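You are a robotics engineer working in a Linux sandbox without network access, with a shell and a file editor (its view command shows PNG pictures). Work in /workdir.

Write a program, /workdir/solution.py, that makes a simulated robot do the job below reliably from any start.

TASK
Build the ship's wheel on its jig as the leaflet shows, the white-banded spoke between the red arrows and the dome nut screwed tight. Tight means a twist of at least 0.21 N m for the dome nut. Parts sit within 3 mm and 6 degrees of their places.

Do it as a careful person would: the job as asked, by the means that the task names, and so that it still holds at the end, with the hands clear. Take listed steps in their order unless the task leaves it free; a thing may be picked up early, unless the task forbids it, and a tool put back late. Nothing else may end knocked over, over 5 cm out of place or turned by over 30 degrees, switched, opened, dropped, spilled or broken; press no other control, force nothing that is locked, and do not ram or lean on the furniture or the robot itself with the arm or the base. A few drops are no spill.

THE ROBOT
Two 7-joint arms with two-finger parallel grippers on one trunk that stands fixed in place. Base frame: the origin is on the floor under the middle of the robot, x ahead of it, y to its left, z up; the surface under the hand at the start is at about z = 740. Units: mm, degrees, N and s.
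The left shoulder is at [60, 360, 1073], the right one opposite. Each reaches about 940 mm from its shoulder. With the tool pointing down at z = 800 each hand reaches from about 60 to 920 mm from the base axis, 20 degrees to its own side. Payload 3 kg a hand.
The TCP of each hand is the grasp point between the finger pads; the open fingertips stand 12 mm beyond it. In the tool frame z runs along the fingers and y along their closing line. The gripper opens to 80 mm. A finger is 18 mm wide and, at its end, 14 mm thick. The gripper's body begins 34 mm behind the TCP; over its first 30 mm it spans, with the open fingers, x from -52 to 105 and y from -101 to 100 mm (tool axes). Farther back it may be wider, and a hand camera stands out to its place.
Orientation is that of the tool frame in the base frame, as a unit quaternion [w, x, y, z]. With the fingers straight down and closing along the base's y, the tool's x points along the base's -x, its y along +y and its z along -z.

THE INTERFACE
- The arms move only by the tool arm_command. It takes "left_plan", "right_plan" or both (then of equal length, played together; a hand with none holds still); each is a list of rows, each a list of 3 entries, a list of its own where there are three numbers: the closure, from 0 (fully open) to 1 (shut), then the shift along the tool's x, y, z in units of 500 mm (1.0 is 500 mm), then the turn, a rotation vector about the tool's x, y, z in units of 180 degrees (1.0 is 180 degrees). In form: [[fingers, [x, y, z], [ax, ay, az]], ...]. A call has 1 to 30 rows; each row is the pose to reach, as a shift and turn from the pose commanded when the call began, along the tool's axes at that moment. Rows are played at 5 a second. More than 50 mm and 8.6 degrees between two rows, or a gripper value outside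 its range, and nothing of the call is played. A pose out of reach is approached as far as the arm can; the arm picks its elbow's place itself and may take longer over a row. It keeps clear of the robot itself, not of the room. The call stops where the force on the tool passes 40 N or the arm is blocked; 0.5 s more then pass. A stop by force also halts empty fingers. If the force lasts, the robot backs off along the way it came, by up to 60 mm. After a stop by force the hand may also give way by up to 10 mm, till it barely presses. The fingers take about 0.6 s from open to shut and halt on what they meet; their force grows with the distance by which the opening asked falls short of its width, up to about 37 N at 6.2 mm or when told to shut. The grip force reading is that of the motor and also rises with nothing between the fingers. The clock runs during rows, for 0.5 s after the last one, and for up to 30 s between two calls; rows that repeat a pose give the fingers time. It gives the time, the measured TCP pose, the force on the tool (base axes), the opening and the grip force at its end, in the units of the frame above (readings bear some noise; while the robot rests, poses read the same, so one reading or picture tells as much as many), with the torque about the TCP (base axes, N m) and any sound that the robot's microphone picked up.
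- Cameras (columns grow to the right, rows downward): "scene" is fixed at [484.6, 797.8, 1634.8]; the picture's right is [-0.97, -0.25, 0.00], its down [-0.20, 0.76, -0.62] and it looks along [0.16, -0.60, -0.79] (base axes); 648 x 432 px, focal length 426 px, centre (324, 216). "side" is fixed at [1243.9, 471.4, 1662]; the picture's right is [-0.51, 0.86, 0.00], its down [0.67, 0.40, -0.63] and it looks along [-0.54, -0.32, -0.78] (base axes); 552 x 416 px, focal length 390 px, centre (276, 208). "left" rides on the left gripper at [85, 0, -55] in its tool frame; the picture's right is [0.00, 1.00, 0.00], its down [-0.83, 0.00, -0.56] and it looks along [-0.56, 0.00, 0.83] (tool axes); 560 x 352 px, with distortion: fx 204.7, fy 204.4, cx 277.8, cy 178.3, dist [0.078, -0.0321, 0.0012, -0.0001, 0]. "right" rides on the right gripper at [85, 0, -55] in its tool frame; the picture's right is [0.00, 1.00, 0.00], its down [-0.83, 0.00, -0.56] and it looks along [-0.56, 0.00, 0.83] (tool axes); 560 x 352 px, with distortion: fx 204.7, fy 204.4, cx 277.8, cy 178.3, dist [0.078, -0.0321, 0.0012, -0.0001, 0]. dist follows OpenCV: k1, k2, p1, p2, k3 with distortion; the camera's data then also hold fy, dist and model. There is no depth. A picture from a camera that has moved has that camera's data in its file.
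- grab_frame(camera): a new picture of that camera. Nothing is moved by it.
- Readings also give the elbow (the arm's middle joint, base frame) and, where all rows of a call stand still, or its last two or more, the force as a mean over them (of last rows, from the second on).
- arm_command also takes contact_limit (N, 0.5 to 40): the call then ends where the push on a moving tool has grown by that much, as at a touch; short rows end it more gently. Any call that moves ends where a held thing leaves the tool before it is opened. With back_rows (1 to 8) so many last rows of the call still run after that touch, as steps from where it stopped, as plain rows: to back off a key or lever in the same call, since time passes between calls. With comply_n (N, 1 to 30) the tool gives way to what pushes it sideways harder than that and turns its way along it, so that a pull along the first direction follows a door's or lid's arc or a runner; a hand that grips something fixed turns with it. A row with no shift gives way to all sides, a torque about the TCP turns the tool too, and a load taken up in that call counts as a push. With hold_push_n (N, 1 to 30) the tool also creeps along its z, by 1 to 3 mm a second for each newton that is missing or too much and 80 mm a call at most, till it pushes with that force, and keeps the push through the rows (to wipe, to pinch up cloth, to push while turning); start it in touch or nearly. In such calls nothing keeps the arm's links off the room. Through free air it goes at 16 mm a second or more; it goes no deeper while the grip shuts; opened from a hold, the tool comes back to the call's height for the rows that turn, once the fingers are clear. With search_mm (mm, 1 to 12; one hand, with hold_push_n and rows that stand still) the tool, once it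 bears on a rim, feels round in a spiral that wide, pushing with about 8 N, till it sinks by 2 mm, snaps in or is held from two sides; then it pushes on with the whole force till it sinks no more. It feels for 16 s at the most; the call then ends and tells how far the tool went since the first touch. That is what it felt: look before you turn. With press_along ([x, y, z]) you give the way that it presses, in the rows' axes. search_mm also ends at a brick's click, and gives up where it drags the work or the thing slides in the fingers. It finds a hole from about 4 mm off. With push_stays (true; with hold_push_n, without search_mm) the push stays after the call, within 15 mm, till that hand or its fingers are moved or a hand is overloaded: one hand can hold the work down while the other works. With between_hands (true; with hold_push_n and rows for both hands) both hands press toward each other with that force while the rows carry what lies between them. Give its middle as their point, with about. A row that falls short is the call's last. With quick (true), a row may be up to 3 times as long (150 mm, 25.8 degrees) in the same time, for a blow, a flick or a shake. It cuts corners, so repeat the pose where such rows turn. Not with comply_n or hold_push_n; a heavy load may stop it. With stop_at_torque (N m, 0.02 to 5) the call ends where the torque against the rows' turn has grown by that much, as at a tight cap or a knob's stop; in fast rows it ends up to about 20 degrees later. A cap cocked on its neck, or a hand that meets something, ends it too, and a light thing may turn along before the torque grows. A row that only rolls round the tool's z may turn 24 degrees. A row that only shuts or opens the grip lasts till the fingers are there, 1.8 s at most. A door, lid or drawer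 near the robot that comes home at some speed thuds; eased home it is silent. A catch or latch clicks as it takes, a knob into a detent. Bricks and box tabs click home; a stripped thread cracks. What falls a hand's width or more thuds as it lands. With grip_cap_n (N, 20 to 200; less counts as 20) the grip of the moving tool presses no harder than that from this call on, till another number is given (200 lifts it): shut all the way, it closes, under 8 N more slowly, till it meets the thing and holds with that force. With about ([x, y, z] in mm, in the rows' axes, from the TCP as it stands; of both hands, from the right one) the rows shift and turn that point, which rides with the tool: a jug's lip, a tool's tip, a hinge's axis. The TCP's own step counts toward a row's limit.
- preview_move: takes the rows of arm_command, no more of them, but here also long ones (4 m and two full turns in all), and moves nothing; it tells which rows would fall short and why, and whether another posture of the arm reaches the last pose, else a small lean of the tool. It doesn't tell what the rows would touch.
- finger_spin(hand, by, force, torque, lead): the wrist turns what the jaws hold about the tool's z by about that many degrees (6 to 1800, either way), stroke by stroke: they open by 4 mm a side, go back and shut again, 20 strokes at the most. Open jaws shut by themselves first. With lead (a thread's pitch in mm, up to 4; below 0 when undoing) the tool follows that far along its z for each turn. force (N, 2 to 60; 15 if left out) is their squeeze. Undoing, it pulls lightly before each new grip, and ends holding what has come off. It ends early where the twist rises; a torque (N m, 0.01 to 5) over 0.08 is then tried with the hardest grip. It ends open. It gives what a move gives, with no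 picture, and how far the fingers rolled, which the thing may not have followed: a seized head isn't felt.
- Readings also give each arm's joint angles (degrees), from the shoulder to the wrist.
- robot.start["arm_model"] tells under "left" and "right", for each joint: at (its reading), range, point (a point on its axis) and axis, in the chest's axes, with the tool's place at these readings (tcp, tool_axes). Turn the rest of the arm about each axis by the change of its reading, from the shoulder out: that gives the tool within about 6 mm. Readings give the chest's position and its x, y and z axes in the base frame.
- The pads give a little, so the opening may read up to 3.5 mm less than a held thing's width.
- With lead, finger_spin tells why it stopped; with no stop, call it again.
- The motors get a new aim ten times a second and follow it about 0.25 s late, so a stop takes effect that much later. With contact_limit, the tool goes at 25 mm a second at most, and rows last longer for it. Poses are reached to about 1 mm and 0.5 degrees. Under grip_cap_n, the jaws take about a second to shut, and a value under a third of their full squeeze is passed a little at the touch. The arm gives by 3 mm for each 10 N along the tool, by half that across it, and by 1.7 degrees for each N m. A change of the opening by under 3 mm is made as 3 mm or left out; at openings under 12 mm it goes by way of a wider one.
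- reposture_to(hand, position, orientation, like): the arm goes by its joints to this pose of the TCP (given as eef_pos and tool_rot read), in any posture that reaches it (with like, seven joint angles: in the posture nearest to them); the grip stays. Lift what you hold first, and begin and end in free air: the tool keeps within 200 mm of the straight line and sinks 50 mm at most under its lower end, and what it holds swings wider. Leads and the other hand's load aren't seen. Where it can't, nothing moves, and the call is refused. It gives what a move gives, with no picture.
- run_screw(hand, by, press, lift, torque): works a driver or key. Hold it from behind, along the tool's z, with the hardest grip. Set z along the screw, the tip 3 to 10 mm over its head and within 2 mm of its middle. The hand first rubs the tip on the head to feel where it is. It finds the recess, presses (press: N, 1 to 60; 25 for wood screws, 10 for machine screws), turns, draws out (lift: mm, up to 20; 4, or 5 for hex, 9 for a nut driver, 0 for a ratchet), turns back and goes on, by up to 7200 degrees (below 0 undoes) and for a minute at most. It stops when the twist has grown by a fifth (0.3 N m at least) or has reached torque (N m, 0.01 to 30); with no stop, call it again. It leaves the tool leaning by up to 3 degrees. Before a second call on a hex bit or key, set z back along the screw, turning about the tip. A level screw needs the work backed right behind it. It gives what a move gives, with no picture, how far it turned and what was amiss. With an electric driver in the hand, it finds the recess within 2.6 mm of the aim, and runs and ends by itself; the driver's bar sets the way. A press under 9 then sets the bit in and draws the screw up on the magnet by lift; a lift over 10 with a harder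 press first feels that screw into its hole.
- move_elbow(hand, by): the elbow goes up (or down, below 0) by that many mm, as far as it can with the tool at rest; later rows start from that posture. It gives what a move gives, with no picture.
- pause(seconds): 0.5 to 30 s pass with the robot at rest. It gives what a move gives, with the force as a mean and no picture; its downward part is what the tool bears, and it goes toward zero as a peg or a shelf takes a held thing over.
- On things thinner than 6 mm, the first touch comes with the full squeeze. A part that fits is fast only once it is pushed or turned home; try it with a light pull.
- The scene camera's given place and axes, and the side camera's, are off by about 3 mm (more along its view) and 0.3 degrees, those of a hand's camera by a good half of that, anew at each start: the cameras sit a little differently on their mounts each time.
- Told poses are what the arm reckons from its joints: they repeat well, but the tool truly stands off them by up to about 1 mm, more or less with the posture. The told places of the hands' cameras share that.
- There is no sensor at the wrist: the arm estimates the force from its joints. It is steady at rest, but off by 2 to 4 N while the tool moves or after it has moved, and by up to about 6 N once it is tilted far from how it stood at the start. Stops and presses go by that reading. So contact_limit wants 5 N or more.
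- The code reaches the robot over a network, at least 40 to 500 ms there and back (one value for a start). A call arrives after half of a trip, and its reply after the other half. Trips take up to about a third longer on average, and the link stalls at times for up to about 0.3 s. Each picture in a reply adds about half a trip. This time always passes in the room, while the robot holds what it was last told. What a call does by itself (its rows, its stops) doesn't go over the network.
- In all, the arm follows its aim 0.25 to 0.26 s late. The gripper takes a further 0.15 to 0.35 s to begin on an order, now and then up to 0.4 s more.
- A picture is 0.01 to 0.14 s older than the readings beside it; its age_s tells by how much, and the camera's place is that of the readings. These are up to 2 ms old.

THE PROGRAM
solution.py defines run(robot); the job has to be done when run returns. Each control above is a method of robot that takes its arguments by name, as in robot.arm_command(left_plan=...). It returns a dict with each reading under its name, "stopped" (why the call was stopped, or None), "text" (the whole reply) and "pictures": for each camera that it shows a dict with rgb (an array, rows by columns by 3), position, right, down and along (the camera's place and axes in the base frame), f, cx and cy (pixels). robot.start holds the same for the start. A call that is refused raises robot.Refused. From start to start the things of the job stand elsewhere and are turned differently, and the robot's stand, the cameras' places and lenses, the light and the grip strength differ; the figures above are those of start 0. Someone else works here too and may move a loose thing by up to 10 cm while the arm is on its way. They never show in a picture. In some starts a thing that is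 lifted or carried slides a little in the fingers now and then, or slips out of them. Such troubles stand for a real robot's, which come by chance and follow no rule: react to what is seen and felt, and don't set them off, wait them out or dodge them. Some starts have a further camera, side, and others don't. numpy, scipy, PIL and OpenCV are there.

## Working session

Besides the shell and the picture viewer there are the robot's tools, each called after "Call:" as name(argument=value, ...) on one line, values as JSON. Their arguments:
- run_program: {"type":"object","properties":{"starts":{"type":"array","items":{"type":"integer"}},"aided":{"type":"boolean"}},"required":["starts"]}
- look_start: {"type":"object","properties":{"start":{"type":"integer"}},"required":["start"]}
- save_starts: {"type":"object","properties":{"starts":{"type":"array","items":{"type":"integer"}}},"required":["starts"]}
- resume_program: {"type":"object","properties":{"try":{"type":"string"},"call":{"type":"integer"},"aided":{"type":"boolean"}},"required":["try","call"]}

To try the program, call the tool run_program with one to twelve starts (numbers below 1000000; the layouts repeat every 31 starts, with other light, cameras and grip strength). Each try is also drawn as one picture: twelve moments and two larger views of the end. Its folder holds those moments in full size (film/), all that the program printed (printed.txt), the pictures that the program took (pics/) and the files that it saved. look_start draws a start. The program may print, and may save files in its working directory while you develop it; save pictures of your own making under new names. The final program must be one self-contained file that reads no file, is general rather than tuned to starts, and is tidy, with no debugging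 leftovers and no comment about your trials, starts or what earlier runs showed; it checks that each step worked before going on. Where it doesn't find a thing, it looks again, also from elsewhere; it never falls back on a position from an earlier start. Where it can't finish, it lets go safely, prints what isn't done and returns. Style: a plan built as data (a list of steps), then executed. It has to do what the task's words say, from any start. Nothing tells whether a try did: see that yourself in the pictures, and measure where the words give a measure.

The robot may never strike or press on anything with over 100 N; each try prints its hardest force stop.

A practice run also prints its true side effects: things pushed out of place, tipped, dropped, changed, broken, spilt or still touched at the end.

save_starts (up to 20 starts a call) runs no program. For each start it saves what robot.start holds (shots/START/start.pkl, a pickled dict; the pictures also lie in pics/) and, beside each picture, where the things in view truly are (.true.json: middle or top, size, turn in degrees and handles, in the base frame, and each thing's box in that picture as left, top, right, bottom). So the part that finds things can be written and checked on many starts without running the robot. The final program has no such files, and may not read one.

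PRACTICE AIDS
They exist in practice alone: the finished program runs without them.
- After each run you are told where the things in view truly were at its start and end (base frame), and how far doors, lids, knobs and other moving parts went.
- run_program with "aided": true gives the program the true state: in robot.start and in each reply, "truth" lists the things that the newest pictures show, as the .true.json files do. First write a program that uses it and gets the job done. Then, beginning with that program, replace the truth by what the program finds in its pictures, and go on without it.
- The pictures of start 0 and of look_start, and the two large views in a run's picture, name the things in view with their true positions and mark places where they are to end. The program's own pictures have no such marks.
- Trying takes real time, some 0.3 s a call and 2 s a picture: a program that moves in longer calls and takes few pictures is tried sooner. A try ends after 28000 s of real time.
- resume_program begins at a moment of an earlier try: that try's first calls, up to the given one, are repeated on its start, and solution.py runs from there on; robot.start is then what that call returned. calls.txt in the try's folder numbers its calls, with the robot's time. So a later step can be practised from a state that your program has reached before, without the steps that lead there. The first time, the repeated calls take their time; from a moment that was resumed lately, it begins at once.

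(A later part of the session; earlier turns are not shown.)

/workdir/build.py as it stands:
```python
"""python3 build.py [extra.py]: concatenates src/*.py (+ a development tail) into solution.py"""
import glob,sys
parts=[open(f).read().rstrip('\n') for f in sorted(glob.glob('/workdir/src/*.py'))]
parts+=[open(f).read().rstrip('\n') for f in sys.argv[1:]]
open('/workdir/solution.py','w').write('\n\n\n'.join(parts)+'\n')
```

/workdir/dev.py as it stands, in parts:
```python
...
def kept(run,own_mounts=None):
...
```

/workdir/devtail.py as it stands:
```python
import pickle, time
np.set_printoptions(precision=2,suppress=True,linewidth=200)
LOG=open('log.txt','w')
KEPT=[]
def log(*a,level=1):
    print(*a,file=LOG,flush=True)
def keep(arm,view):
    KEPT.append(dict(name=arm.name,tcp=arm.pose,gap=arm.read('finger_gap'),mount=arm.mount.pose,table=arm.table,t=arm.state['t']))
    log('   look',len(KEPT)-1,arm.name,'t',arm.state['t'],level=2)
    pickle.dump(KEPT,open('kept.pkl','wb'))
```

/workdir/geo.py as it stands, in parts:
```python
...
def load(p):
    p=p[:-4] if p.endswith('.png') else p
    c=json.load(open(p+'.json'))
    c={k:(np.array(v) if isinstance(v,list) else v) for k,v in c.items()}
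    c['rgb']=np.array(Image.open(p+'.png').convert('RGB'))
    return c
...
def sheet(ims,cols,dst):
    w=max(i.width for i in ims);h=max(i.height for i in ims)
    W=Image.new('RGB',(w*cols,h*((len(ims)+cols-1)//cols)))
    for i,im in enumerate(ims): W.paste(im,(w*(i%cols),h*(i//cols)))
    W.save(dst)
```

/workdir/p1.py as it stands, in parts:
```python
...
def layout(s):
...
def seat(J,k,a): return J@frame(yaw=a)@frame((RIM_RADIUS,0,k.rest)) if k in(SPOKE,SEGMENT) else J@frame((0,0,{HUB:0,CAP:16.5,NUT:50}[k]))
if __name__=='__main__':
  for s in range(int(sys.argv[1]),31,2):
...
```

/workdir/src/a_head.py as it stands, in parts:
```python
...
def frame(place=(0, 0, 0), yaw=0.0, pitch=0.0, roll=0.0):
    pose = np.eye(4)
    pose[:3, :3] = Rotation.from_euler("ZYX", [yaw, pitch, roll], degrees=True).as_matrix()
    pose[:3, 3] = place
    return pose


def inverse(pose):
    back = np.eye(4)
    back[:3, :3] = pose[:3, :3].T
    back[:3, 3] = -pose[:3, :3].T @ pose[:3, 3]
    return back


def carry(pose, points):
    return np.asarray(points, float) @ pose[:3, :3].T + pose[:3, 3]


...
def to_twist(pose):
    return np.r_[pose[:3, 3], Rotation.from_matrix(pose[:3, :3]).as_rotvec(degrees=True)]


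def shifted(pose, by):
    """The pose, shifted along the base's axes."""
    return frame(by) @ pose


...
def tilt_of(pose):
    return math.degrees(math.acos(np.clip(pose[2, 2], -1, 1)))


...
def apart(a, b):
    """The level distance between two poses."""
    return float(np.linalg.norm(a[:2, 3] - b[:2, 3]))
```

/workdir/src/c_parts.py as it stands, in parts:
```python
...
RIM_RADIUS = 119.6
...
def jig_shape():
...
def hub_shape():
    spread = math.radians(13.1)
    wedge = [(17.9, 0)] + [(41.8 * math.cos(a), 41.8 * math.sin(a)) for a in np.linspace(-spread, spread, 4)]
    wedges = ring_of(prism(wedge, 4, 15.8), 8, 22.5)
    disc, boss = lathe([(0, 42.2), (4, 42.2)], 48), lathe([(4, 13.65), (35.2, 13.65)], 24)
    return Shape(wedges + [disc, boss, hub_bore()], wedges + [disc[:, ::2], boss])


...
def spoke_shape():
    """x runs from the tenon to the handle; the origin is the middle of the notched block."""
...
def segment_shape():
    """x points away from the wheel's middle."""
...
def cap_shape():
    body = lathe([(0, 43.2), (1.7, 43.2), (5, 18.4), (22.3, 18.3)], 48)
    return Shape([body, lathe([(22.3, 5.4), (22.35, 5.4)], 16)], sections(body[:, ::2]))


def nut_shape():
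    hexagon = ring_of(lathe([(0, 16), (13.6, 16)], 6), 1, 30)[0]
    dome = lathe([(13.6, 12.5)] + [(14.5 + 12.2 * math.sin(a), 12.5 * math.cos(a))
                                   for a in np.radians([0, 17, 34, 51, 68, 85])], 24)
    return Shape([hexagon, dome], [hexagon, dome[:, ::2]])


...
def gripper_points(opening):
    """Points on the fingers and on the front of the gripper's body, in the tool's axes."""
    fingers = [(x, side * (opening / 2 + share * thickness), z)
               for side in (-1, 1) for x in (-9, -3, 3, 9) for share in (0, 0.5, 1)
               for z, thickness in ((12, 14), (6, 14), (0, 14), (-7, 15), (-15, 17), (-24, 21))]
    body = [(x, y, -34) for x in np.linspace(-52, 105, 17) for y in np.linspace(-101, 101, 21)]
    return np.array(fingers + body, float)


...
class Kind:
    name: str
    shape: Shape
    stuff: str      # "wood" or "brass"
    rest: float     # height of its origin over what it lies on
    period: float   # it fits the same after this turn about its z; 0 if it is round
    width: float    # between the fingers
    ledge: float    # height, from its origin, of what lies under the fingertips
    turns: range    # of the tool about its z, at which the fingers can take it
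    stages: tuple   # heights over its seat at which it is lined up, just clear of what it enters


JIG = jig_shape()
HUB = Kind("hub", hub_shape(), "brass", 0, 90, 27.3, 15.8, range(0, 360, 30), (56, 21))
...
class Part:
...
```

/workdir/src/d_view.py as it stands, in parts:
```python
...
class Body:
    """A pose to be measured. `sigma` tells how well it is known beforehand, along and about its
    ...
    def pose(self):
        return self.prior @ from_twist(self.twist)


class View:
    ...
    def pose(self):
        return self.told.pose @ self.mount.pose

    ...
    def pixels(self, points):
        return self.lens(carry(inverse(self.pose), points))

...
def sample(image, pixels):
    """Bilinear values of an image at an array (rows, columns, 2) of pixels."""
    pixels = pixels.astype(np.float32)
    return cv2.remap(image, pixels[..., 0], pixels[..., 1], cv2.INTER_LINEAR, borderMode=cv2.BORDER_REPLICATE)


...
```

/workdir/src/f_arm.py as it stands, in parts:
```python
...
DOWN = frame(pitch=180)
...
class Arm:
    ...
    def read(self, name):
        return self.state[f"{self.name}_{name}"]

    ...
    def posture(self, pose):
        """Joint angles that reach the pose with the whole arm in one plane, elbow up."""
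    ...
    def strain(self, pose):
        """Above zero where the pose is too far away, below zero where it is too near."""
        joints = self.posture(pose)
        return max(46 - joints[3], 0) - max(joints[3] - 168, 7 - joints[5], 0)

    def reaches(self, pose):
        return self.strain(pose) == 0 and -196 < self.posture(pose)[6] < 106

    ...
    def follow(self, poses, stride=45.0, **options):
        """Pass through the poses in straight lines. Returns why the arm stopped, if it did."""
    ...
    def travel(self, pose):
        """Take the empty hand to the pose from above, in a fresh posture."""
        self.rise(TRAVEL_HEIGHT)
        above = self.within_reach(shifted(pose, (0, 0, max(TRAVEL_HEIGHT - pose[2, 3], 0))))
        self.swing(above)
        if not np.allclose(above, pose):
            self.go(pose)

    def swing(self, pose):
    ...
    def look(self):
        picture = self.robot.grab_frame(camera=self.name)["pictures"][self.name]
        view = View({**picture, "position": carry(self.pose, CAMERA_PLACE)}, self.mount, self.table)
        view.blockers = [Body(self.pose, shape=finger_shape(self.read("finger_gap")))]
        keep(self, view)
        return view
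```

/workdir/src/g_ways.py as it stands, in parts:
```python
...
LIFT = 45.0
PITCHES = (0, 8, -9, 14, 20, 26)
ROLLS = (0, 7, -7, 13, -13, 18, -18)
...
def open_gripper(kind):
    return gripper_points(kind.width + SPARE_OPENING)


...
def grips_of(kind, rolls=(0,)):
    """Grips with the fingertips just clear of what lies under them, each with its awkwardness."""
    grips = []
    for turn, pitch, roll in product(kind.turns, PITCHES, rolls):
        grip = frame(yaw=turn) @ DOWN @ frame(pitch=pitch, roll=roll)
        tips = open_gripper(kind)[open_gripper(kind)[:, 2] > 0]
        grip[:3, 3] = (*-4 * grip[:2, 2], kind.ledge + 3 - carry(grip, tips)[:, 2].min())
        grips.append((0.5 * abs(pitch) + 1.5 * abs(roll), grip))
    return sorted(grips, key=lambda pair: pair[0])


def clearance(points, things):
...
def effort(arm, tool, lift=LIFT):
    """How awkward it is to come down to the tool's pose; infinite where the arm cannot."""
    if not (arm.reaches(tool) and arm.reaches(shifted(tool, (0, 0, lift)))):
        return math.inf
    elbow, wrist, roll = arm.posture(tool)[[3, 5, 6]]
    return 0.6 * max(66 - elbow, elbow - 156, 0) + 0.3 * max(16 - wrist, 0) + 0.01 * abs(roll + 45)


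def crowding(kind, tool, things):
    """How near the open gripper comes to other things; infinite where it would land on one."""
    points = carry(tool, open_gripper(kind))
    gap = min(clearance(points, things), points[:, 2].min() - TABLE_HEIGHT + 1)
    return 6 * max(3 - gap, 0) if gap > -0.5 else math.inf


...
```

```bash
cd /workdir && cat > t_hand.py <<'EOF'
def run(robot):
    L,R=Arm(robot,'left'),Arm(robot,'right')
    R.travel(R.home)
    # right camera looks level toward +y at the left gripper
    rp=frame((480,-130,1010),90)@frame(pitch=-56)@DOWN
    L.travel(frame((480,150,1000),0)@DOWN)
    R.swing(rp)
    for yaw in (0,-90,-180,90):
        L.travel(frame((480,150,1000),yaw)@DOWN); log('L',to_twist(L.pose)); pickle.dump(L.pose,open(f'L{yaw}.pkl','wb')); R.look()
    R.swing(R.home)
    # reach probes
    for pitch in (0,20,30):
        g=frame(yaw=180)@DOWN@frame(pitch=pitch)
        L.travel(frame((760,200,900))@g)
        for r in range(785,900,5):
            tgt=frame((60+r*math.cos(-.4),360+r*math.sin(-.4),880))@g
            tw=to_twist(inverse(L.pose)@tgt)
            rep=robot.preview_move(left_plan=[[0,list(tw[:3]/500),list(tw[3:]/180)]])
            j=L.posture(tgt)
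            if j[3]<56: log(pitch,r,j.round(),rep['text'][:160].replace('\n',' '))
            if j[3]<28: break
    log(rep.keys())
    for r in (860,870,880,885):
        tgt=frame((60+r*math.cos(-.4),360+r*math.sin(-.4),880))@g
        st=L.follow([tgt]);log(r,st,L.posture(tgt).round(),L.read('joint angles'),to_twist(inverse(tgt)@L.pose),L.state['t'],L.read('force'))
    L.travel(L.home)
EOF
python3 build.py devtail.py t_hand.py && python3 -c "import solution" && rm log.txt
```

```text
(no output)
```

Call:
run_program(starts=[15])

```text
start 15: the program ran to its end; ended at 49 s after 67 calls; force stops 0; side effects: none; picture: runs/010_start15/film.png
truly, at the start (base frame, mm): wheel hub middle [796.0, -208.0, 758.0], turned -104.0 degrees; wheel spoke middle [780.0, 364.0, 751.0], turned 90.0 degrees; rim segment middle [553.0, -166.0, 750.0], turned 2.0 degrees; wheel spoke middle [643.0, 357.0, 751.0], turned -89.0 degrees; rim segment middle [608.0, -348.0, 750.0], turned -39.0 degrees; king spoke middle [685.0, 346.0, 751.0], turned 89.0 degrees; rim segment middle [624.0, -224.0, 750.0], turned -3.0 degrees; wheel spoke middle [897.0, 320.0, 751.0], turned 104.0 degrees; rim segment middle [588.0, -451.0, 750.0], turned 63.0 degrees; wheel spoke middle [545.0, 347.0, 751.0], turned -86.0 degrees; rim segment middle [706.0, -246.0, 750.0], turned 9.0 degrees; wheel spoke middle [729.0, 310.0, 751.0], turned -93.0 degrees; rim segment middle [731.0, -444.0, 750.0], turned 105.0 degrees; wheel spoke middle [824.0, 293.0, 751.0], turned 91.0 degrees; rim segment middle [918.0, -301.0, 750.0], turned -91.0 degrees; wheel spoke middle [597.0, 352.0, 751.0], turned 91.0 degrees
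truly, at the end (base frame, mm): wheel hub middle [796.0, -208.0, 758.0], turned -104.0 degrees; wheel spoke middle [780.0, 364.0, 751.0], turned 90.0 degrees; rim segment middle [553.0, -166.0, 750.0], turned 2.0 degrees; wheel spoke middle [643.0, 357.0, 751.0], turned -89.0 degrees; rim segment middle [608.0, -348.0, 750.0], turned -39.0 degrees; king spoke middle [685.0, 346.0, 751.0], turned 89.0 degrees; rim segment middle [624.0, -224.0, 750.0], turned -3.0 degrees; wheel spoke middle [897.0, 320.0, 751.0], turned 104.0 degrees; rim segment middle [588.0, -451.0, 750.0], turned 63.0 degrees; wheel spoke middle [545.0, 347.0, 751.0], turned -86.0 degrees; rim segment middle [706.0, -246.0, 750.0], turned 9.0 degrees; wheel spoke middle [729.0, 310.0, 751.0], turned -93.0 degrees; rim segment middle [731.0, -444.0, 750.0], turned 105.0 degrees; wheel spoke middle [824.0, 293.0, 751.0], turned 91.0 degrees; rim segment middle [918.0, -301.0, 750.0], turned -91.0 degrees; wheel spoke middle [597.0, 352.0, 751.0], turned 91.0 degrees
```

```bash
cd /workdir && grep -v "look\|cmd\|^L" runs/010_start15/log.txt | cut -c1-230 | tail -32; cat > h1.py <<'EOF'
exec(open('dev.py').read())
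K=kept('010_start15');ims=[]
for i,yaw in enumerate((0,-90,-180,90)):
    v=K[i];T=pickle.load(open(f'runs/010_start15/L{yaw}.pkl','rb'))
    # plane through the tool's axis, facing the camera
    ax=0 if yaw in(0,-180) else 1
    u,w=np.meshgrid(np.arange(-130,130,1/2.6),np.arange(-150,30,1/2.6))
    P=np.zeros(u.shape+(3,));P[...,ax]=u;P[...,2]=w
    im=Image.fromarray(np.clip(sample(v.rgb,v.pixels(carry(T,P)))*1.3,0,255).astype(np.uint8));d=ImageDraw.Draw(im)
    for a in range(-120,121,20):
        for b in range(-140,21,20):
            x,y=(a+130)*2.6,(b+150)*2.6;r=4 if a==0 or b==0 else 1.5;d.line([x-r,y,x+r,y],fill=(0,255,0));d.line([x,y-r,x,y+r],fill=(0,255,0))
    d.text((3,3),f'yaw {yaw} axis {"xy"[ax]} eye {carry(inverse(T),v.pose[:3,3]).round()}',fill=(255,255,0));ims.append(im)
geo.sheet(ims,2,'v/a.png')
EOF
python3 h1.py
```

```text
   swing left 4.3 [ 0.2  -0.1   0.2  -0.34  0.    0.  ] [ 27.  -8.   0. 139.   0.  49.  27.] [ 27.  -8.  -0. 139.  -0.  49.  27.] 
   swing left 3.1 [ 0.1   0.2  -0.1   0.    0.    0.16] [ 27.  -8.   0. 139.   0.  49. -63.] [ 26.  -8.   0. 139.   0.  49. -64.] 
   swing left 3.1 [ 0.1   0.3  -0.2  -0.11  0.23  0.11] [  27.   -8.    0.  139.    0.   49. -153.] [  32.   -8.   -5.  139.   -1.   49. -153.] 
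   swing left 7.3 [-0.2  -0.5  -0.1  -0.08 -0.24  0.16] [ 27.  -8.   0. 139.   0.  49. 117.] [ 22.  -8.   4. 139.   1.  49. 116.] 
   swing right 18.0 [ 0.4   0.4  -0.2   0.   -0.23  0.23] [-11. -37.   0. 152.   0.  65. -11.] [-10. -37.  -1. 152.  -0.  65. -10.] 
   swing left 11.1 [-0.1   0.   -0.3   0.11 -0.11 -0.11] [  13.   41.    0.   84.    0.   55. -167.] [  12.   41.    1.   84.   -1.   55. -166.] 
0 785 [  23.   59.    0.   55.    0.   66. -157.] every row is in reach
0 790 [  23.   61.    0.   52.    0.   68. -157.] every row is in reach
0 795 [  23.   63.    0.   48.    0.   69. -157.] every row is in reach
0 800 [  23.   65.    0.   43.    0.   72. -157.] every row is in reach
0 805 [  23.   69.    0.   36.    0.   75. -157.] every row is in reach
0 810 [  23.   74.    0.   27.    0.   79. -157.] every row is in reach
   swing left 2.2 [ 0.8   0.4  -0.45  0.09  0.17  0.13] [  13.   34.    0.  103.    0.   24. -165.] [  18.   34.   -5.  103.   -5.   24. -162.] 
20 845 [  23.   62.    0.   55.    0.   45. -154.] every row is in reach
20 850 [  23.   64.    0.   52.    0.   46. -154.] every row is in reach
20 855 [  23.   66.    0.   48.    0.   48. -154.] every row is in reach
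20 860 [  23.   69.    0.   43.    0.   50. -154.] every row is in reach
20 865 [  23.   73.    0.   36.    0.   54. -154.] every row is in reach
20 870 [  23.   78.    0.   27.    0.   58. -154.] every row is in reach
   swing left 3.2 [-0.06  0.1   0.31  0.   -0.34 -0.  ] [  13.   34.    0.  109.    0.    8. -163.] [  22.   34.  -11.  109.  -10.    9. -156.] 
30 870 [  23.   66.    0.   54.    0.   34. -150.] every row is in reach
30 875 [  23.   68.    0.   50.    0.   36. -150.] every row is in reach
30 880 [  23.   70.    0.   46.    0.   38. -151.] every row is in reach
30 885 [  23.   73.    0.   41.    0.   41. -151.] every row is in reach
30 890 [  23.   79.    0.   29.    0.   46. -151.] every row is in reach
30 895 [  23.   81.    0.   27.    0.   47. -151.] left hand would fall short: row 1 (row 1: the arm is stretched; short by 4.0 mm and 0.0 degrees; no clear posture reaches the last pose from here)
dict_keys(['stopped', 'text', 'left hand would fall short', 'pictures'])
860 None [  23.   62.    0.   60.    0.   32. -150.] [29.4, 61.6, -8.9, 60.2, -9.8, 31.9, -145.8] [-0.02  0.6  -0.59 -0.11  0.02 -0.03] 41.7 [0.7, 1.7, 0.2]
870 None [  23.   66.    0.   54.    0.   34. -150.] [28.9, 64.8, -8.8, 54.4, -9.8, 34.3, -146.3] [-0.03 -1.29  0.21  0.19  0.27  0.17] 42.7 [-0.1, 0.4, 1.1]
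880 None [  23.   70.    0.   46.    0.   38. -151.] [28.0, 69.0, -7.9, 46.3, -9.1, 38.0, -147.2] [ 0.29  0.11 -0.18 -0.11  0.13 -0.03] 43.8 [-0.6, -0.4, -0.1]
885 None [  23.   73.    0.   41.    0.   41. -151.] [27.6, 71.6, -7.7, 41.5, -8.8, 40.2, -147.7] [-0.24 -0.34 -0.26 -0.22  0.13 -0.06] 44.8 [-0.7, -0.4, 0.3]
   swing left 4.0 [ 0.6   0.1   0.2   0.23 -0.11 -0.  ] [-11. -37.   0. 152.   0.  65. -11.] [-10. -37.  -1. 152.  -0.  65. -11.] 
```

View /workdir/v/a.png

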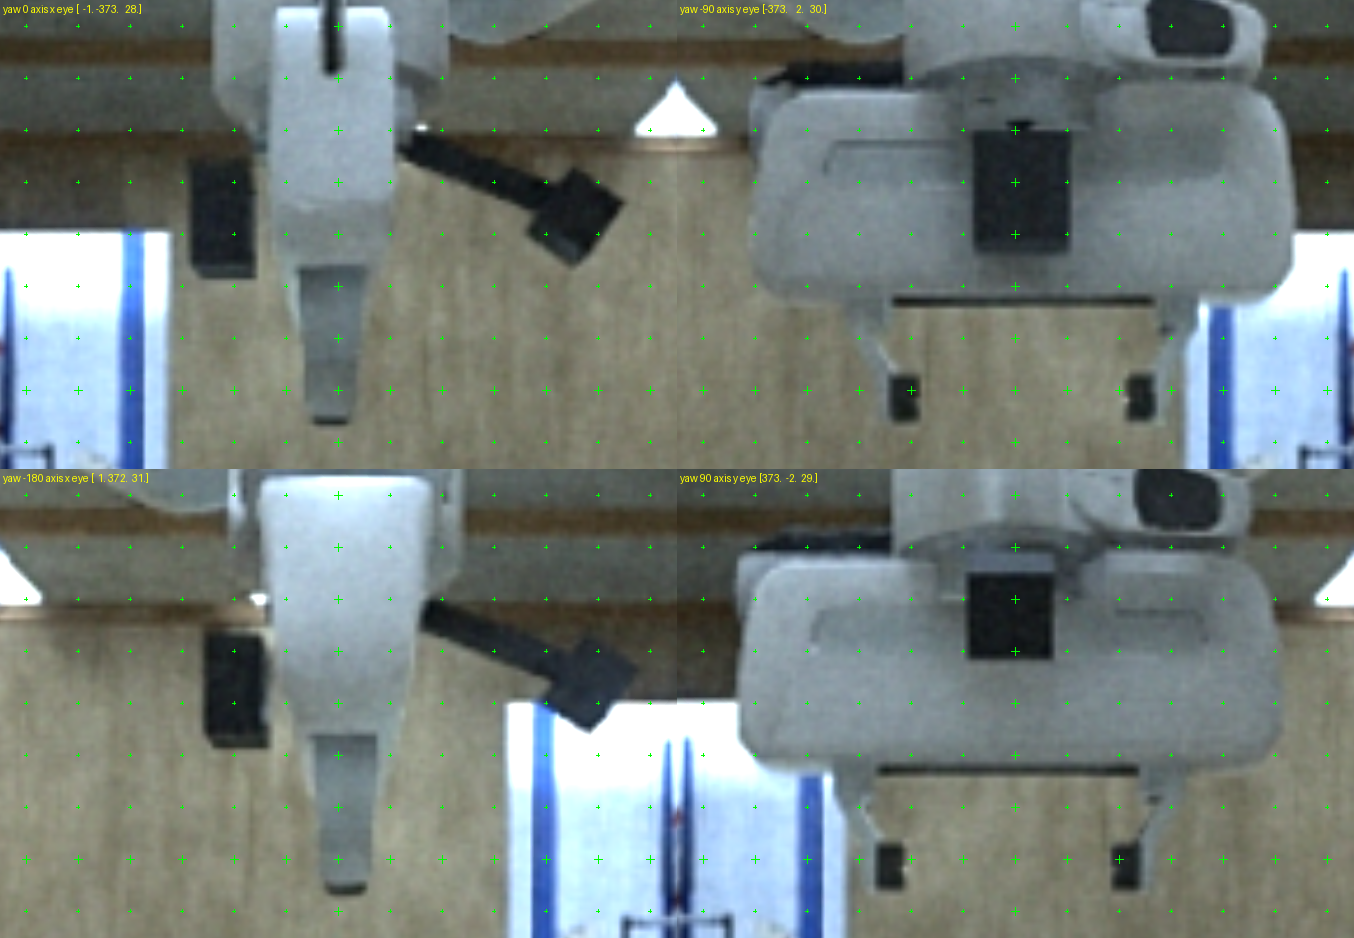

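```bash
cd /workdir && python3 - <<'EOF'
s=open('src/c_parts.py').read()
s=s.replace('''    body = [(x, y, -34) for x in np.linspace(-52, 105, 17) for y in np.linspace(-101, 101, 21)]
    return np.array(fingers + body, float)
''','''    body = [(x, y, z) for x, z in ((-30, -50), (-20, -34), (0, -34), (20, -34), (30, -50))
            for y in np.linspace(-101, 101, 25)]
    fittings = [(x, y, z) for x, z in ((-54, -44), (-42, -44), (75, -58), (84, -51), (92, -46), (101, -58), (110, -70))
                for y in (-18, -9, 0, 9, 18)]
    return np.array(fingers + body + fittings, float)
''').replace('"""Points on the fingers and on the front of the gripper\'s body, in the tool\'s axes."""','"""Points on the fingers, the gripper\'s body and its camera, in the tool\'s axes."""')
open('src/c_parts.py','w').write(s)
s=open('src/f_arm.py').read()
s=s.replace('max(46 - joints[3], 0)','max(39 - joints[3], 0)').replace('-196 < self.posture(pose)[6] < 106','abs(self.posture(pose)[6] + 45) < 176')
open('src/f_arm.py','w').write(s)
s=open('src/g_ways.py').read()
s=s.replace('PITCHES = (0, 8, -9, 14, 20, 26)','PITCHES = (0, 8, 14, 20, 26, 31, -8, -14, -20)')
s=s.replace('(0.5 * abs(pitch) + 1.5 * abs(roll), grip)','(max(0.5 * pitch, -pitch) + 1.5 * abs(roll), grip)')
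s=s.replace('''    return 0.6 * max(66 - elbow, elbow - 156, 0) + 0.3 * max(16 - wrist, 0) + 0.01 * abs(roll + 45)''','''    return (0.6 * max(64 - elbow, elbow - 156, 0) + 0.3 * max(16 - wrist, 0)
            + 0.01 * abs(roll + 45) + 0.6 * max(abs(roll + 45) - 150, 0))''')
open('src/g_ways.py','w').write(s)
EOF
(python3 p1.py 0 > o0.txt &  python3 p1.py 1 > o1.txt; wait; sort -n o0.txt o1.txt)
```

```text
0 [685. 120.] r7 | l7 l1 l3 l3 l2 l4 l11 l8 | l0 l3 r3 r3 l9 r12 r4 l11 | r6 l1 2s
1 [535.  70.] r1 | l5 l1 r15 l2 l2 l15 l1 l14 | l0 r5 r3 r1 l1 r3 r7 l2 | r0 l0 1s
2 [635.  70.] r1 | l3 l3 l3 r1 l2 l12 l1 l2 | l0 r3 r6 r2 l1 r4 r4 l1 | r4 l1 1s
3 [585. 120.] r0 | l3 l1 l17 l1 l8 l3 l1 l4 | l0 r4 r21 r2 l1 r4 r3 l2 | r0 r1 1s
4 [685.  70.] r10 | l10 l1 l5 l1 l2 l4 l1 l43 | l8 l3 r1 r1 l4 r3 r2 r28 | r0 r2 2s
5 [485. 120.] r1 | l9 l3 l17 l1 l2 r26 l4 l18 | l0 r3 l3 r9 l1 r3 l4 r1 | r0 r2 2s
6 [585. 120.] r0 | l3 l1 l16 l1 l8 l3 l3 l2 | l0 l2 r16 r9 l1 l2 r2 r3 | r0 r1 2s
7 [585. 120.] r1 | l3 l1 l3 r1 l9 l3 l3 l2 | l4 r2 r1 r17 l4 l12 l1 l1 | r0 r2 1s
8 [585.  70.] r1 | l3 r1 l3 l3 l2 l2 l1 l10 | l14 r4 r1 r3 l1 r1 l2 r4 | r0 Rl30 4s
9 [585. 120.] r1 | l3 l1 l16 l1 l9 l3 l1 l4 | l0 l2 l4 r3 l1 l5 r2 l1 | r0 l1 1s
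10 [585. 120.] r1 | l3 l1 l3 l17 l8 l3 l1 l4 | l1 l2 r2 r2 l1 Rr33 l4 l1 | r0 r0 2s
11 [685. 120.] r7 | l7 l1 l3 l1 l2 l3 l3 Rl42 | l0 l2 r3 r3 l13 r4 r4 l11 | r6 l1 4s
12 [635. 120.] r1 | l3 l1 l9 l1 l3 l2 l1 l2 | l0 r27 r1 r3 l2 r1 r5 l2 | r33 l1 1s
13 [485. 120.] l0 | l8 l3 l20 l1 l2 r29 l4 l14 | l0 r3 r7 l2 l1 r1 - r1 | r0 l2 1s
14 [685.  70.] r9 | l10 l2 l3 l4 l2 l4 l1 l25 | l5 r8 r3 r2 l1 r1 r2 r29 | r19 r2 2s
15 [735.  20.] r3 | l35 l2 l3 l24 l15 l2 l1 Rl58 | l41 r10 r2 r3 l1 r2 r4 r54 | r20 l1 3s
16 [685. 120.] r26 | l8 l14 l3 l4 l2 l2 l1 l8 | l0 l2 r1 r4 l1 r1 r3 l11 | r6 l1 2s
17 [635. 120.] r1 | l3 l1 l12 l1 l3 l2 l1 l3 | l0 r19 r22 r1 l1 r2 r4 l1 | r12 r10 2s
18 [685. 120.] r13 | l7 l2 l3 l1 l2 l4 l3 Rl34 | l0 l7 r5 r3 l1 r5 r14 Rr39 | r6 l7 5s
19 [485.  20.] r0 | l15 l2 r3 r1 r11 l8 l17 l4 | l11 r3 l3 l2 l1 r6 l3 l2 | r1 l1 2s
20 [635.  70.] r1 | l3 l3 l3 l10 l5 l4 l6 l4 | l3 r3 r1 r3 l1 r2 r33 r12 | r0 r0 1s
21 [635.  70.] r1 | l3 l1 l3 l13 l4 l2 l2 l2 | l0 r3 r1 r3 l1 r1 r9 r9 | r15 l2 2s
22 [735.  70.] r26 | l20 l1 l3 l11 l9 l4 l6 Rl55 | l29 r16 r1 r9 l5 r4 r2 R!!!segment[ 797. -305.]inf | r9 l6 3s
23 [635. 120.] r0 | l3 l1 l12 l1 l2 l4 l2 l2 | l0 l2 r1 r6 l1 r1 r5 l1 | r0 r11 1s
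24 [685.  70.] r1 | l10 l1 l3 l3 l2 l10 l1 l15 | l5 l3 r5 r2 l2 r3 r4 r29 | r0 r0 2s
25 [535.  70.] r1 | l5 l1 r3 l1 l2 l13 l2 l13 | l0 r5 l2 r3 l1 r2 r3 r2 | r0 l1 1s
26 [685. 120.] r7 | l7 l2 l5 l1 l2 l4 l1 Rl25 | l1 l2 r11 r4 l1 r1 r3 l15 | r12 l1 4s
27 [685. 120.] r16 | l7 l1 l3 l1 l5 l2 l1 l10 | l0 l3 l1 r5 l3 r2 r2 l14 | r20 l21 2s
28 [485. 120.] r1 | l9 l3 l14 l2 l2 r28 l4 l17 | l0 r3 r2 l2 l1 r5 r9 l1 | r0 - 1s
29 [535.  70.] r0 | l5 l1 l15 l1 l2 r20 l2 l16 | l0 r3 l2 l3 l5 r5 l4 r0 | r0 l1 1s
30 [585. 120.] r1 | l3 l1 l18 l2 l12 l4 l17 l9 | l0 l2 r1 r1 l1 r4 r5 l2 | r0 r0 1s
```

```bash
cd /workdir && python3 - <<'EOF'
s=open('src/c_parts.py').read()
i=s.index('JIG = jig_shape()');j=s.index('KINDS =')
s=s[:i]+'''def turns(first, step):
    return [frame(yaw=turn) for turn in range(first, 360, step)]


def on_rim(angle):
    return frame(yaw=angle) @ frame((RIM_RADIUS, 0, 0))


JIG = jig_shape()
HUB = Kind("hub", hub_shape(), "brass", 0, 90, 27.3, 15.8, turns(0, 30), (56, 21))
SPOKE = Kind("spoke", spoke_shape(), "wood", 11, 360, 21.6, -11, turns(0, 180), (14,))
SEGMENT = Kind("segment", segment_shape(), "wood", 10, 360, 25.7, -10,
               [inverse(on_rim(0)) @ on_rim(angle) @ turn for angle in (0, 8, -8) for turn in turns(90, 180)], (25,))
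CAP = Kind("cap", cap_shape(), "brass", 0, 0, 36.8, 5, turns(0, 30), (40,))
NUT = Kind("nut", nut_shape(), "brass", 0, 60, 27.7, 0, turns(30, 60), (5,))
'''+s[j:]
s=s.replace("    turns: range    # of the tool about its z, at which the fingers can take it\n","    holds: list     # poses at which the fingers can take it, closing along y\n")
open('src/c_parts.py','w').write(s)
s=open('src/g_ways.py').read()
s=s.replace('''    for turn, pitch, roll in product(kind.turns, PITCHES, rolls):
        grip = frame(yaw=turn) @ DOWN @ frame(pitch=pitch, roll=roll)
        tips = open_gripper(kind)[open_gripper(kind)[:, 2] > 0]
        grip[:3, 3] = (*-4 * grip[:2, 2], kind.ledge + 3 - carry(grip, tips)[:, 2].min())
        grips.append((max(0.5 * pitch, -pitch) + 1.5 * abs(roll), grip))
''','''    tips = open_gripper(kind)[open_gripper(kind)[:, 2] > 0]
    for hold, pitch, roll in product(kind.holds, PITCHES, rolls):
        lean = DOWN @ frame(pitch=pitch, roll=roll)
        grip = hold @ shifted(lean, (*-4 * lean[:2, 2], kind.ledge + 3 - carry(lean, tips)[:, 2].min()))
        grips.append((max(0.5 * pitch, -pitch) + 1.5 * abs(roll) + 0.4 * apart(hold, DOWN), grip))
''')
open('src/g_ways.py','w').write(s)
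EOF
(python3 p1.py 0 > o0.txt &  python3 p1.py 1 > o1.txt; wait; sort -n o0.txt o1.txt | grep "^4 \|^14\|^15\|^22\|!!\|R")
```

```text
4 [685.  70.] r10 | l10 l1 l5 l1 l2 l4 l1 l43 | l8 l3 r1 r1 l4 r3 r2 r27 | r0 r2 3s
8 [585.  70.] r1 | l3 r1 l3 l3 l2 l2 l1 l10 | l14 r4 r1 r3 l1 r1 l2 r4 | r0 Rl30 3s
11 [685. 120.] r7 | l7 l1 l3 l1 l2 l3 l3 Rl42 | l0 l2 r3 r3 l13 r4 r4 l11 | r6 l1 4s
14 [685.  70.] r9 | l10 l2 l3 l4 l2 l4 l1 l25 | l5 r8 r3 r3 l1 r1 r2 r27 | r19 r2 3s
15 [735.  20.] r3 | l35 l2 l3 l24 l15 l2 l1 Rl58 | l34 r10 r2 r3 l1 r2 r4 r50 | r20 l1 4s
18 [685. 120.] r13 | l7 l2 l3 l1 l2 l4 l3 Rl34 | l0 l7 r5 r3 l1 r5 r14 Rr39 | r6 l7 8s
22 [735.  70.] r26 | l20 l1 l3 l11 l9 l4 l6 Rl55 | l27 r16 r1 r9 l5 r4 r2 R!!!segment[ 797. -305.]inf | r9 l6 3s
26 [685. 120.] r7 | l7 l2 l5 l1 l2 l4 l1 Rl25 | l1 l2 r11 r4 l1 r1 r3 l15 | r12 l1 4s
```

```bash
cd /workdir && cat > p2.py <<'EOF'
exec(open('p1.py').read().replace("if __name__=='__main__':","if 0:"))
for s,a in((22,-22.5),(15,-22.5),(15,22.5)):
  J,P=layout(s);things=[Body(J,shape=JIG),Part(HUB,J)]+[Part(SPOKE,seat(J,SPOKE,b)) for b in range(0,360,45)]
  S=seat(J,SEGMENT,a);print(s,a)
  for arm in arms:
    for c,g in grips_of(SEGMENT):
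        t=S@g;j=arm.posture(t)
        if j[3]>30: print('  ',arm.name,'%.0f'%c,g[:3,3],'tilt %.0f'%(180-tilt_of(g)),'camera up' if t[2,0]>0 else 'down',j.round(),'%.0f %.0f'%(effort(arm,t),crowding(SEGMENT,t,things)))
EOF
python3 p2.py
```

```text
22 -22.5
   right 20 [ -1.41 -18.38   7.73] tilt 26 camera up [  25.   86.    0.   32.    0.   44. -224.] inf 3
   right 22 [ -1.45 -18.69   7.92] tilt 31 camera up [ 25.  81.   0.  45.   0.  34. 133.] inf 5
15 -22.5
   right 16 [-0.   -2.06  7.92] tilt 31 camera up [ 23.  82.   0.  42.   0.  40. 121.] 25 0
   right 17 [ -1.35 -18.     7.35] tilt 20 camera up [  22.   78.    0.   43.    0.   45. -224.] inf 0
   right 20 [ -1.41 -18.38   7.73] tilt 26 camera up [ 22.  75.   0.  53.   0.  35. 133.] inf 3
   right 22 [ -1.45 -18.69   7.92] tilt 31 camera up [ 22.  74.   0.  58.   0.  29. 129.] 20 5
   right 27 [ -1.35 -18.     7.35] tilt 20 down [ 22.  78.   0.  43.   0.  45. -44.] 12 0
15 22.5
   left 10 [0.   1.37 7.35] tilt 20 camera up [ 20.  81.   0.  37.   0.  51. 125.] inf 0
   left 13 [0.   1.75 7.73] tilt 26 camera up [ 20.  77.   0.  48.   0.  42. 122.] 22 0
   left 14 [-1.3  17.6   6.82] tilt 14 camera up [  20.   76.    0.   44.    0.   50. -224.] inf 0
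   left 16 [0.   2.06 7.92] tilt 31 camera up [ 20.  77.   0.  53.   0.  36. 118.] 16 0
   left 17 [-1.35 18.    7.35] tilt 20 camera up [ 20.  72.   0.  54.   0.  41. 133.] inf 0
   left 20 [-1.41 18.38  7.73] tilt 26 camera up [ 20.  71.   0.  60.   0.  33. 130.] 19 3
   left 20 [0.   1.37 7.35] tilt 20 down [ 20.  81.   0.  37.   0.  51. -55.] inf 0
   left 21 [-1.3  17.6   6.82] tilt 14 down [ 20.  76.   0.  44.   0.  50. -44.] 12 0
   left 22 [-1.45 18.69  7.92] tilt 31 camera up [ 20.  71.   0.  64.   0.  27. 126.] 14 5
   left 27 [-1.35 18.    7.35] tilt 20 down [ 20.  72.   0.  54.   0.  41. -47.] 6 0
```

```bash
cd /workdir && sed -i 's/PITCHES = (0, 8, 14, 20, 26, 31, -8, -14, -20)/PITCHES = (0, 8, 14, 20, 26, 31, 36, 41, -8, -14, -20)/' src/g_ways.py && sed -i 's/for angle in (0, 8, -8) for turn in turns(90, 180)/for angle in (0, 6, -6) for turn in turns(90, 180)/' src/c_parts.py && python3 p2.py | grep -v "inf"; (python3 p1.py 0 > o0.txt &  python3 p1.py 1 > o1.txt; wait; sort -n o0.txt o1.txt | grep "^4 \|^14\|^15\|^22\|!!\|R")
```

```text
22 -22.5
   right 23 [ -0.9  -14.84   8.  ] tilt 36 camera up [ 25.  83.   0.  46.   0.  30. 127.] 26 0
   right 26 [ -0.93 -15.11   7.96] tilt 41 camera up [ 25.  84.   0.  51.   0.  24. 123.] 20 8
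15 -22.5
   right 16 [-0.   -2.06  7.92] tilt 31 camera up [ 23.  82.   0.  42.   0.  40. 121.] 25 0
   right 18 [-0.   -2.35  8.  ] tilt 36 camera up [ 23.  82.   0.  48.   0.  34. 118.] 19 0
   right 20 [-0.   -2.62  7.96] tilt 41 camera up [ 23.  83.   0.  52.   0.  30. 113.] 14 7
   right 21 [ -0.87 -14.55   7.92] tilt 31 camera up [ 22.  76.   0.  55.   0.  31. 127.] 21 0
   right 23 [ -0.9  -14.84   8.  ] tilt 36 camera up [ 22.  77.   0.  58.   0.  26. 123.] 16 0
   right 26 [ -0.93 -15.11   7.96] tilt 41 camera up [ 22.  79.   0.  61.   0.  21. 119.] 12 8
15 22.5
   left 13 [0.   1.75 7.73] tilt 26 camera up [ 20.  77.   0.  48.   0.  42. 122.] 22 0
   left 16 [0.   2.06 7.92] tilt 31 camera up [ 20.  77.   0.  53.   0.  36. 118.] 16 0
   left 18 [0.   2.35 8.  ] tilt 36 camera up [ 20.  77.   0.  56.   0.  32. 115.] 12 0
   left 18 [-0.84 14.25  7.73] tilt 26 camera up [ 20.  72.   0.  58.   0.  35. 128.] 19 0
   left 20 [0.   2.62 7.96] tilt 41 camera up [ 20.  79.   0.  59.   0.  28. 111.] 8 7
   left 21 [-0.87 14.55  7.92] tilt 31 camera up [ 20.  72.   0.  62.   0.  29. 124.] 15 0
   left 21 [ -0.44 -10.45   7.92] tilt 31 camera up [ 21.  83.   0.  39.   0.  46. 113.] 21 0
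   left 23 [-0.9  14.84  8.  ] tilt 36 camera up [ 20.  74.   0.  65.   0.  25. 120.] 11 0
   left 23 [ -0.41 -10.16   8.  ] tilt 36 camera up [ 21.  83.   0.  45.   0.  41. 110.] 16 17
   left 25 [-0.8  13.86  7.35] tilt 20 down [ 20.  74.   0.  51.   0.  43. -49.] 8 0
   left 26 [-0.93 15.11  7.96] tilt 41 camera up [ 20.  76.   0.  67.   0.  20. 116.] 8 8
   left 26 [-0.38 -9.89  7.96] tilt 41 camera up [ 21.  84.   0.  48.   0.  37. 106.] 11 20
4 [685.  70.] r10 | l10 l1 l5 l1 l2 l4 l1 l43 | l7 l3 r1 r1 l4 r3 r2 r27 | r0 r2 3s
8 [585.  70.] r1 | l3 r1 l3 l3 l2 l2 l1 l10 | l14 r4 r1 r3 l1 r1 l2 r4 | r0 Rl30 3s
11 [685. 120.] r7 | l7 l1 l3 l1 l2 l3 l3 Rl42 | l0 l2 r3 r3 l13 r4 r4 l11 | r6 l1 5s
14 [685.  70.] r9 | l10 l2 l3 l4 l2 l4 l1 l25 | l5 r8 r3 r3 l1 r1 r2 r27 | r19 r2 2s
15 [735.  20.] r3 | l34 l2 l3 l23 l15 l2 l1 Rl58 | l37 r10 r2 r3 l1 r2 r4 r51 | r20 l1 4s
18 [685. 120.] r13 | l7 l2 l3 l1 l2 l4 l3 Rl34 | l0 l7 r5 r3 l1 r5 r14 Rr39 | r6 l7 8s
22 [735.  70.] r26 | l20 l1 l3 l11 l9 l4 l6 Rl55 | l27 r16 r3 r9 l5 r1 r3 r56 | r9 l6 3s
26 [685. 120.] r7 | l7 l2 l5 l1 l2 l4 l1 Rl25 | l1 l2 r11 r4 l1 r1 r3 l15 | r12 l1 4s
```

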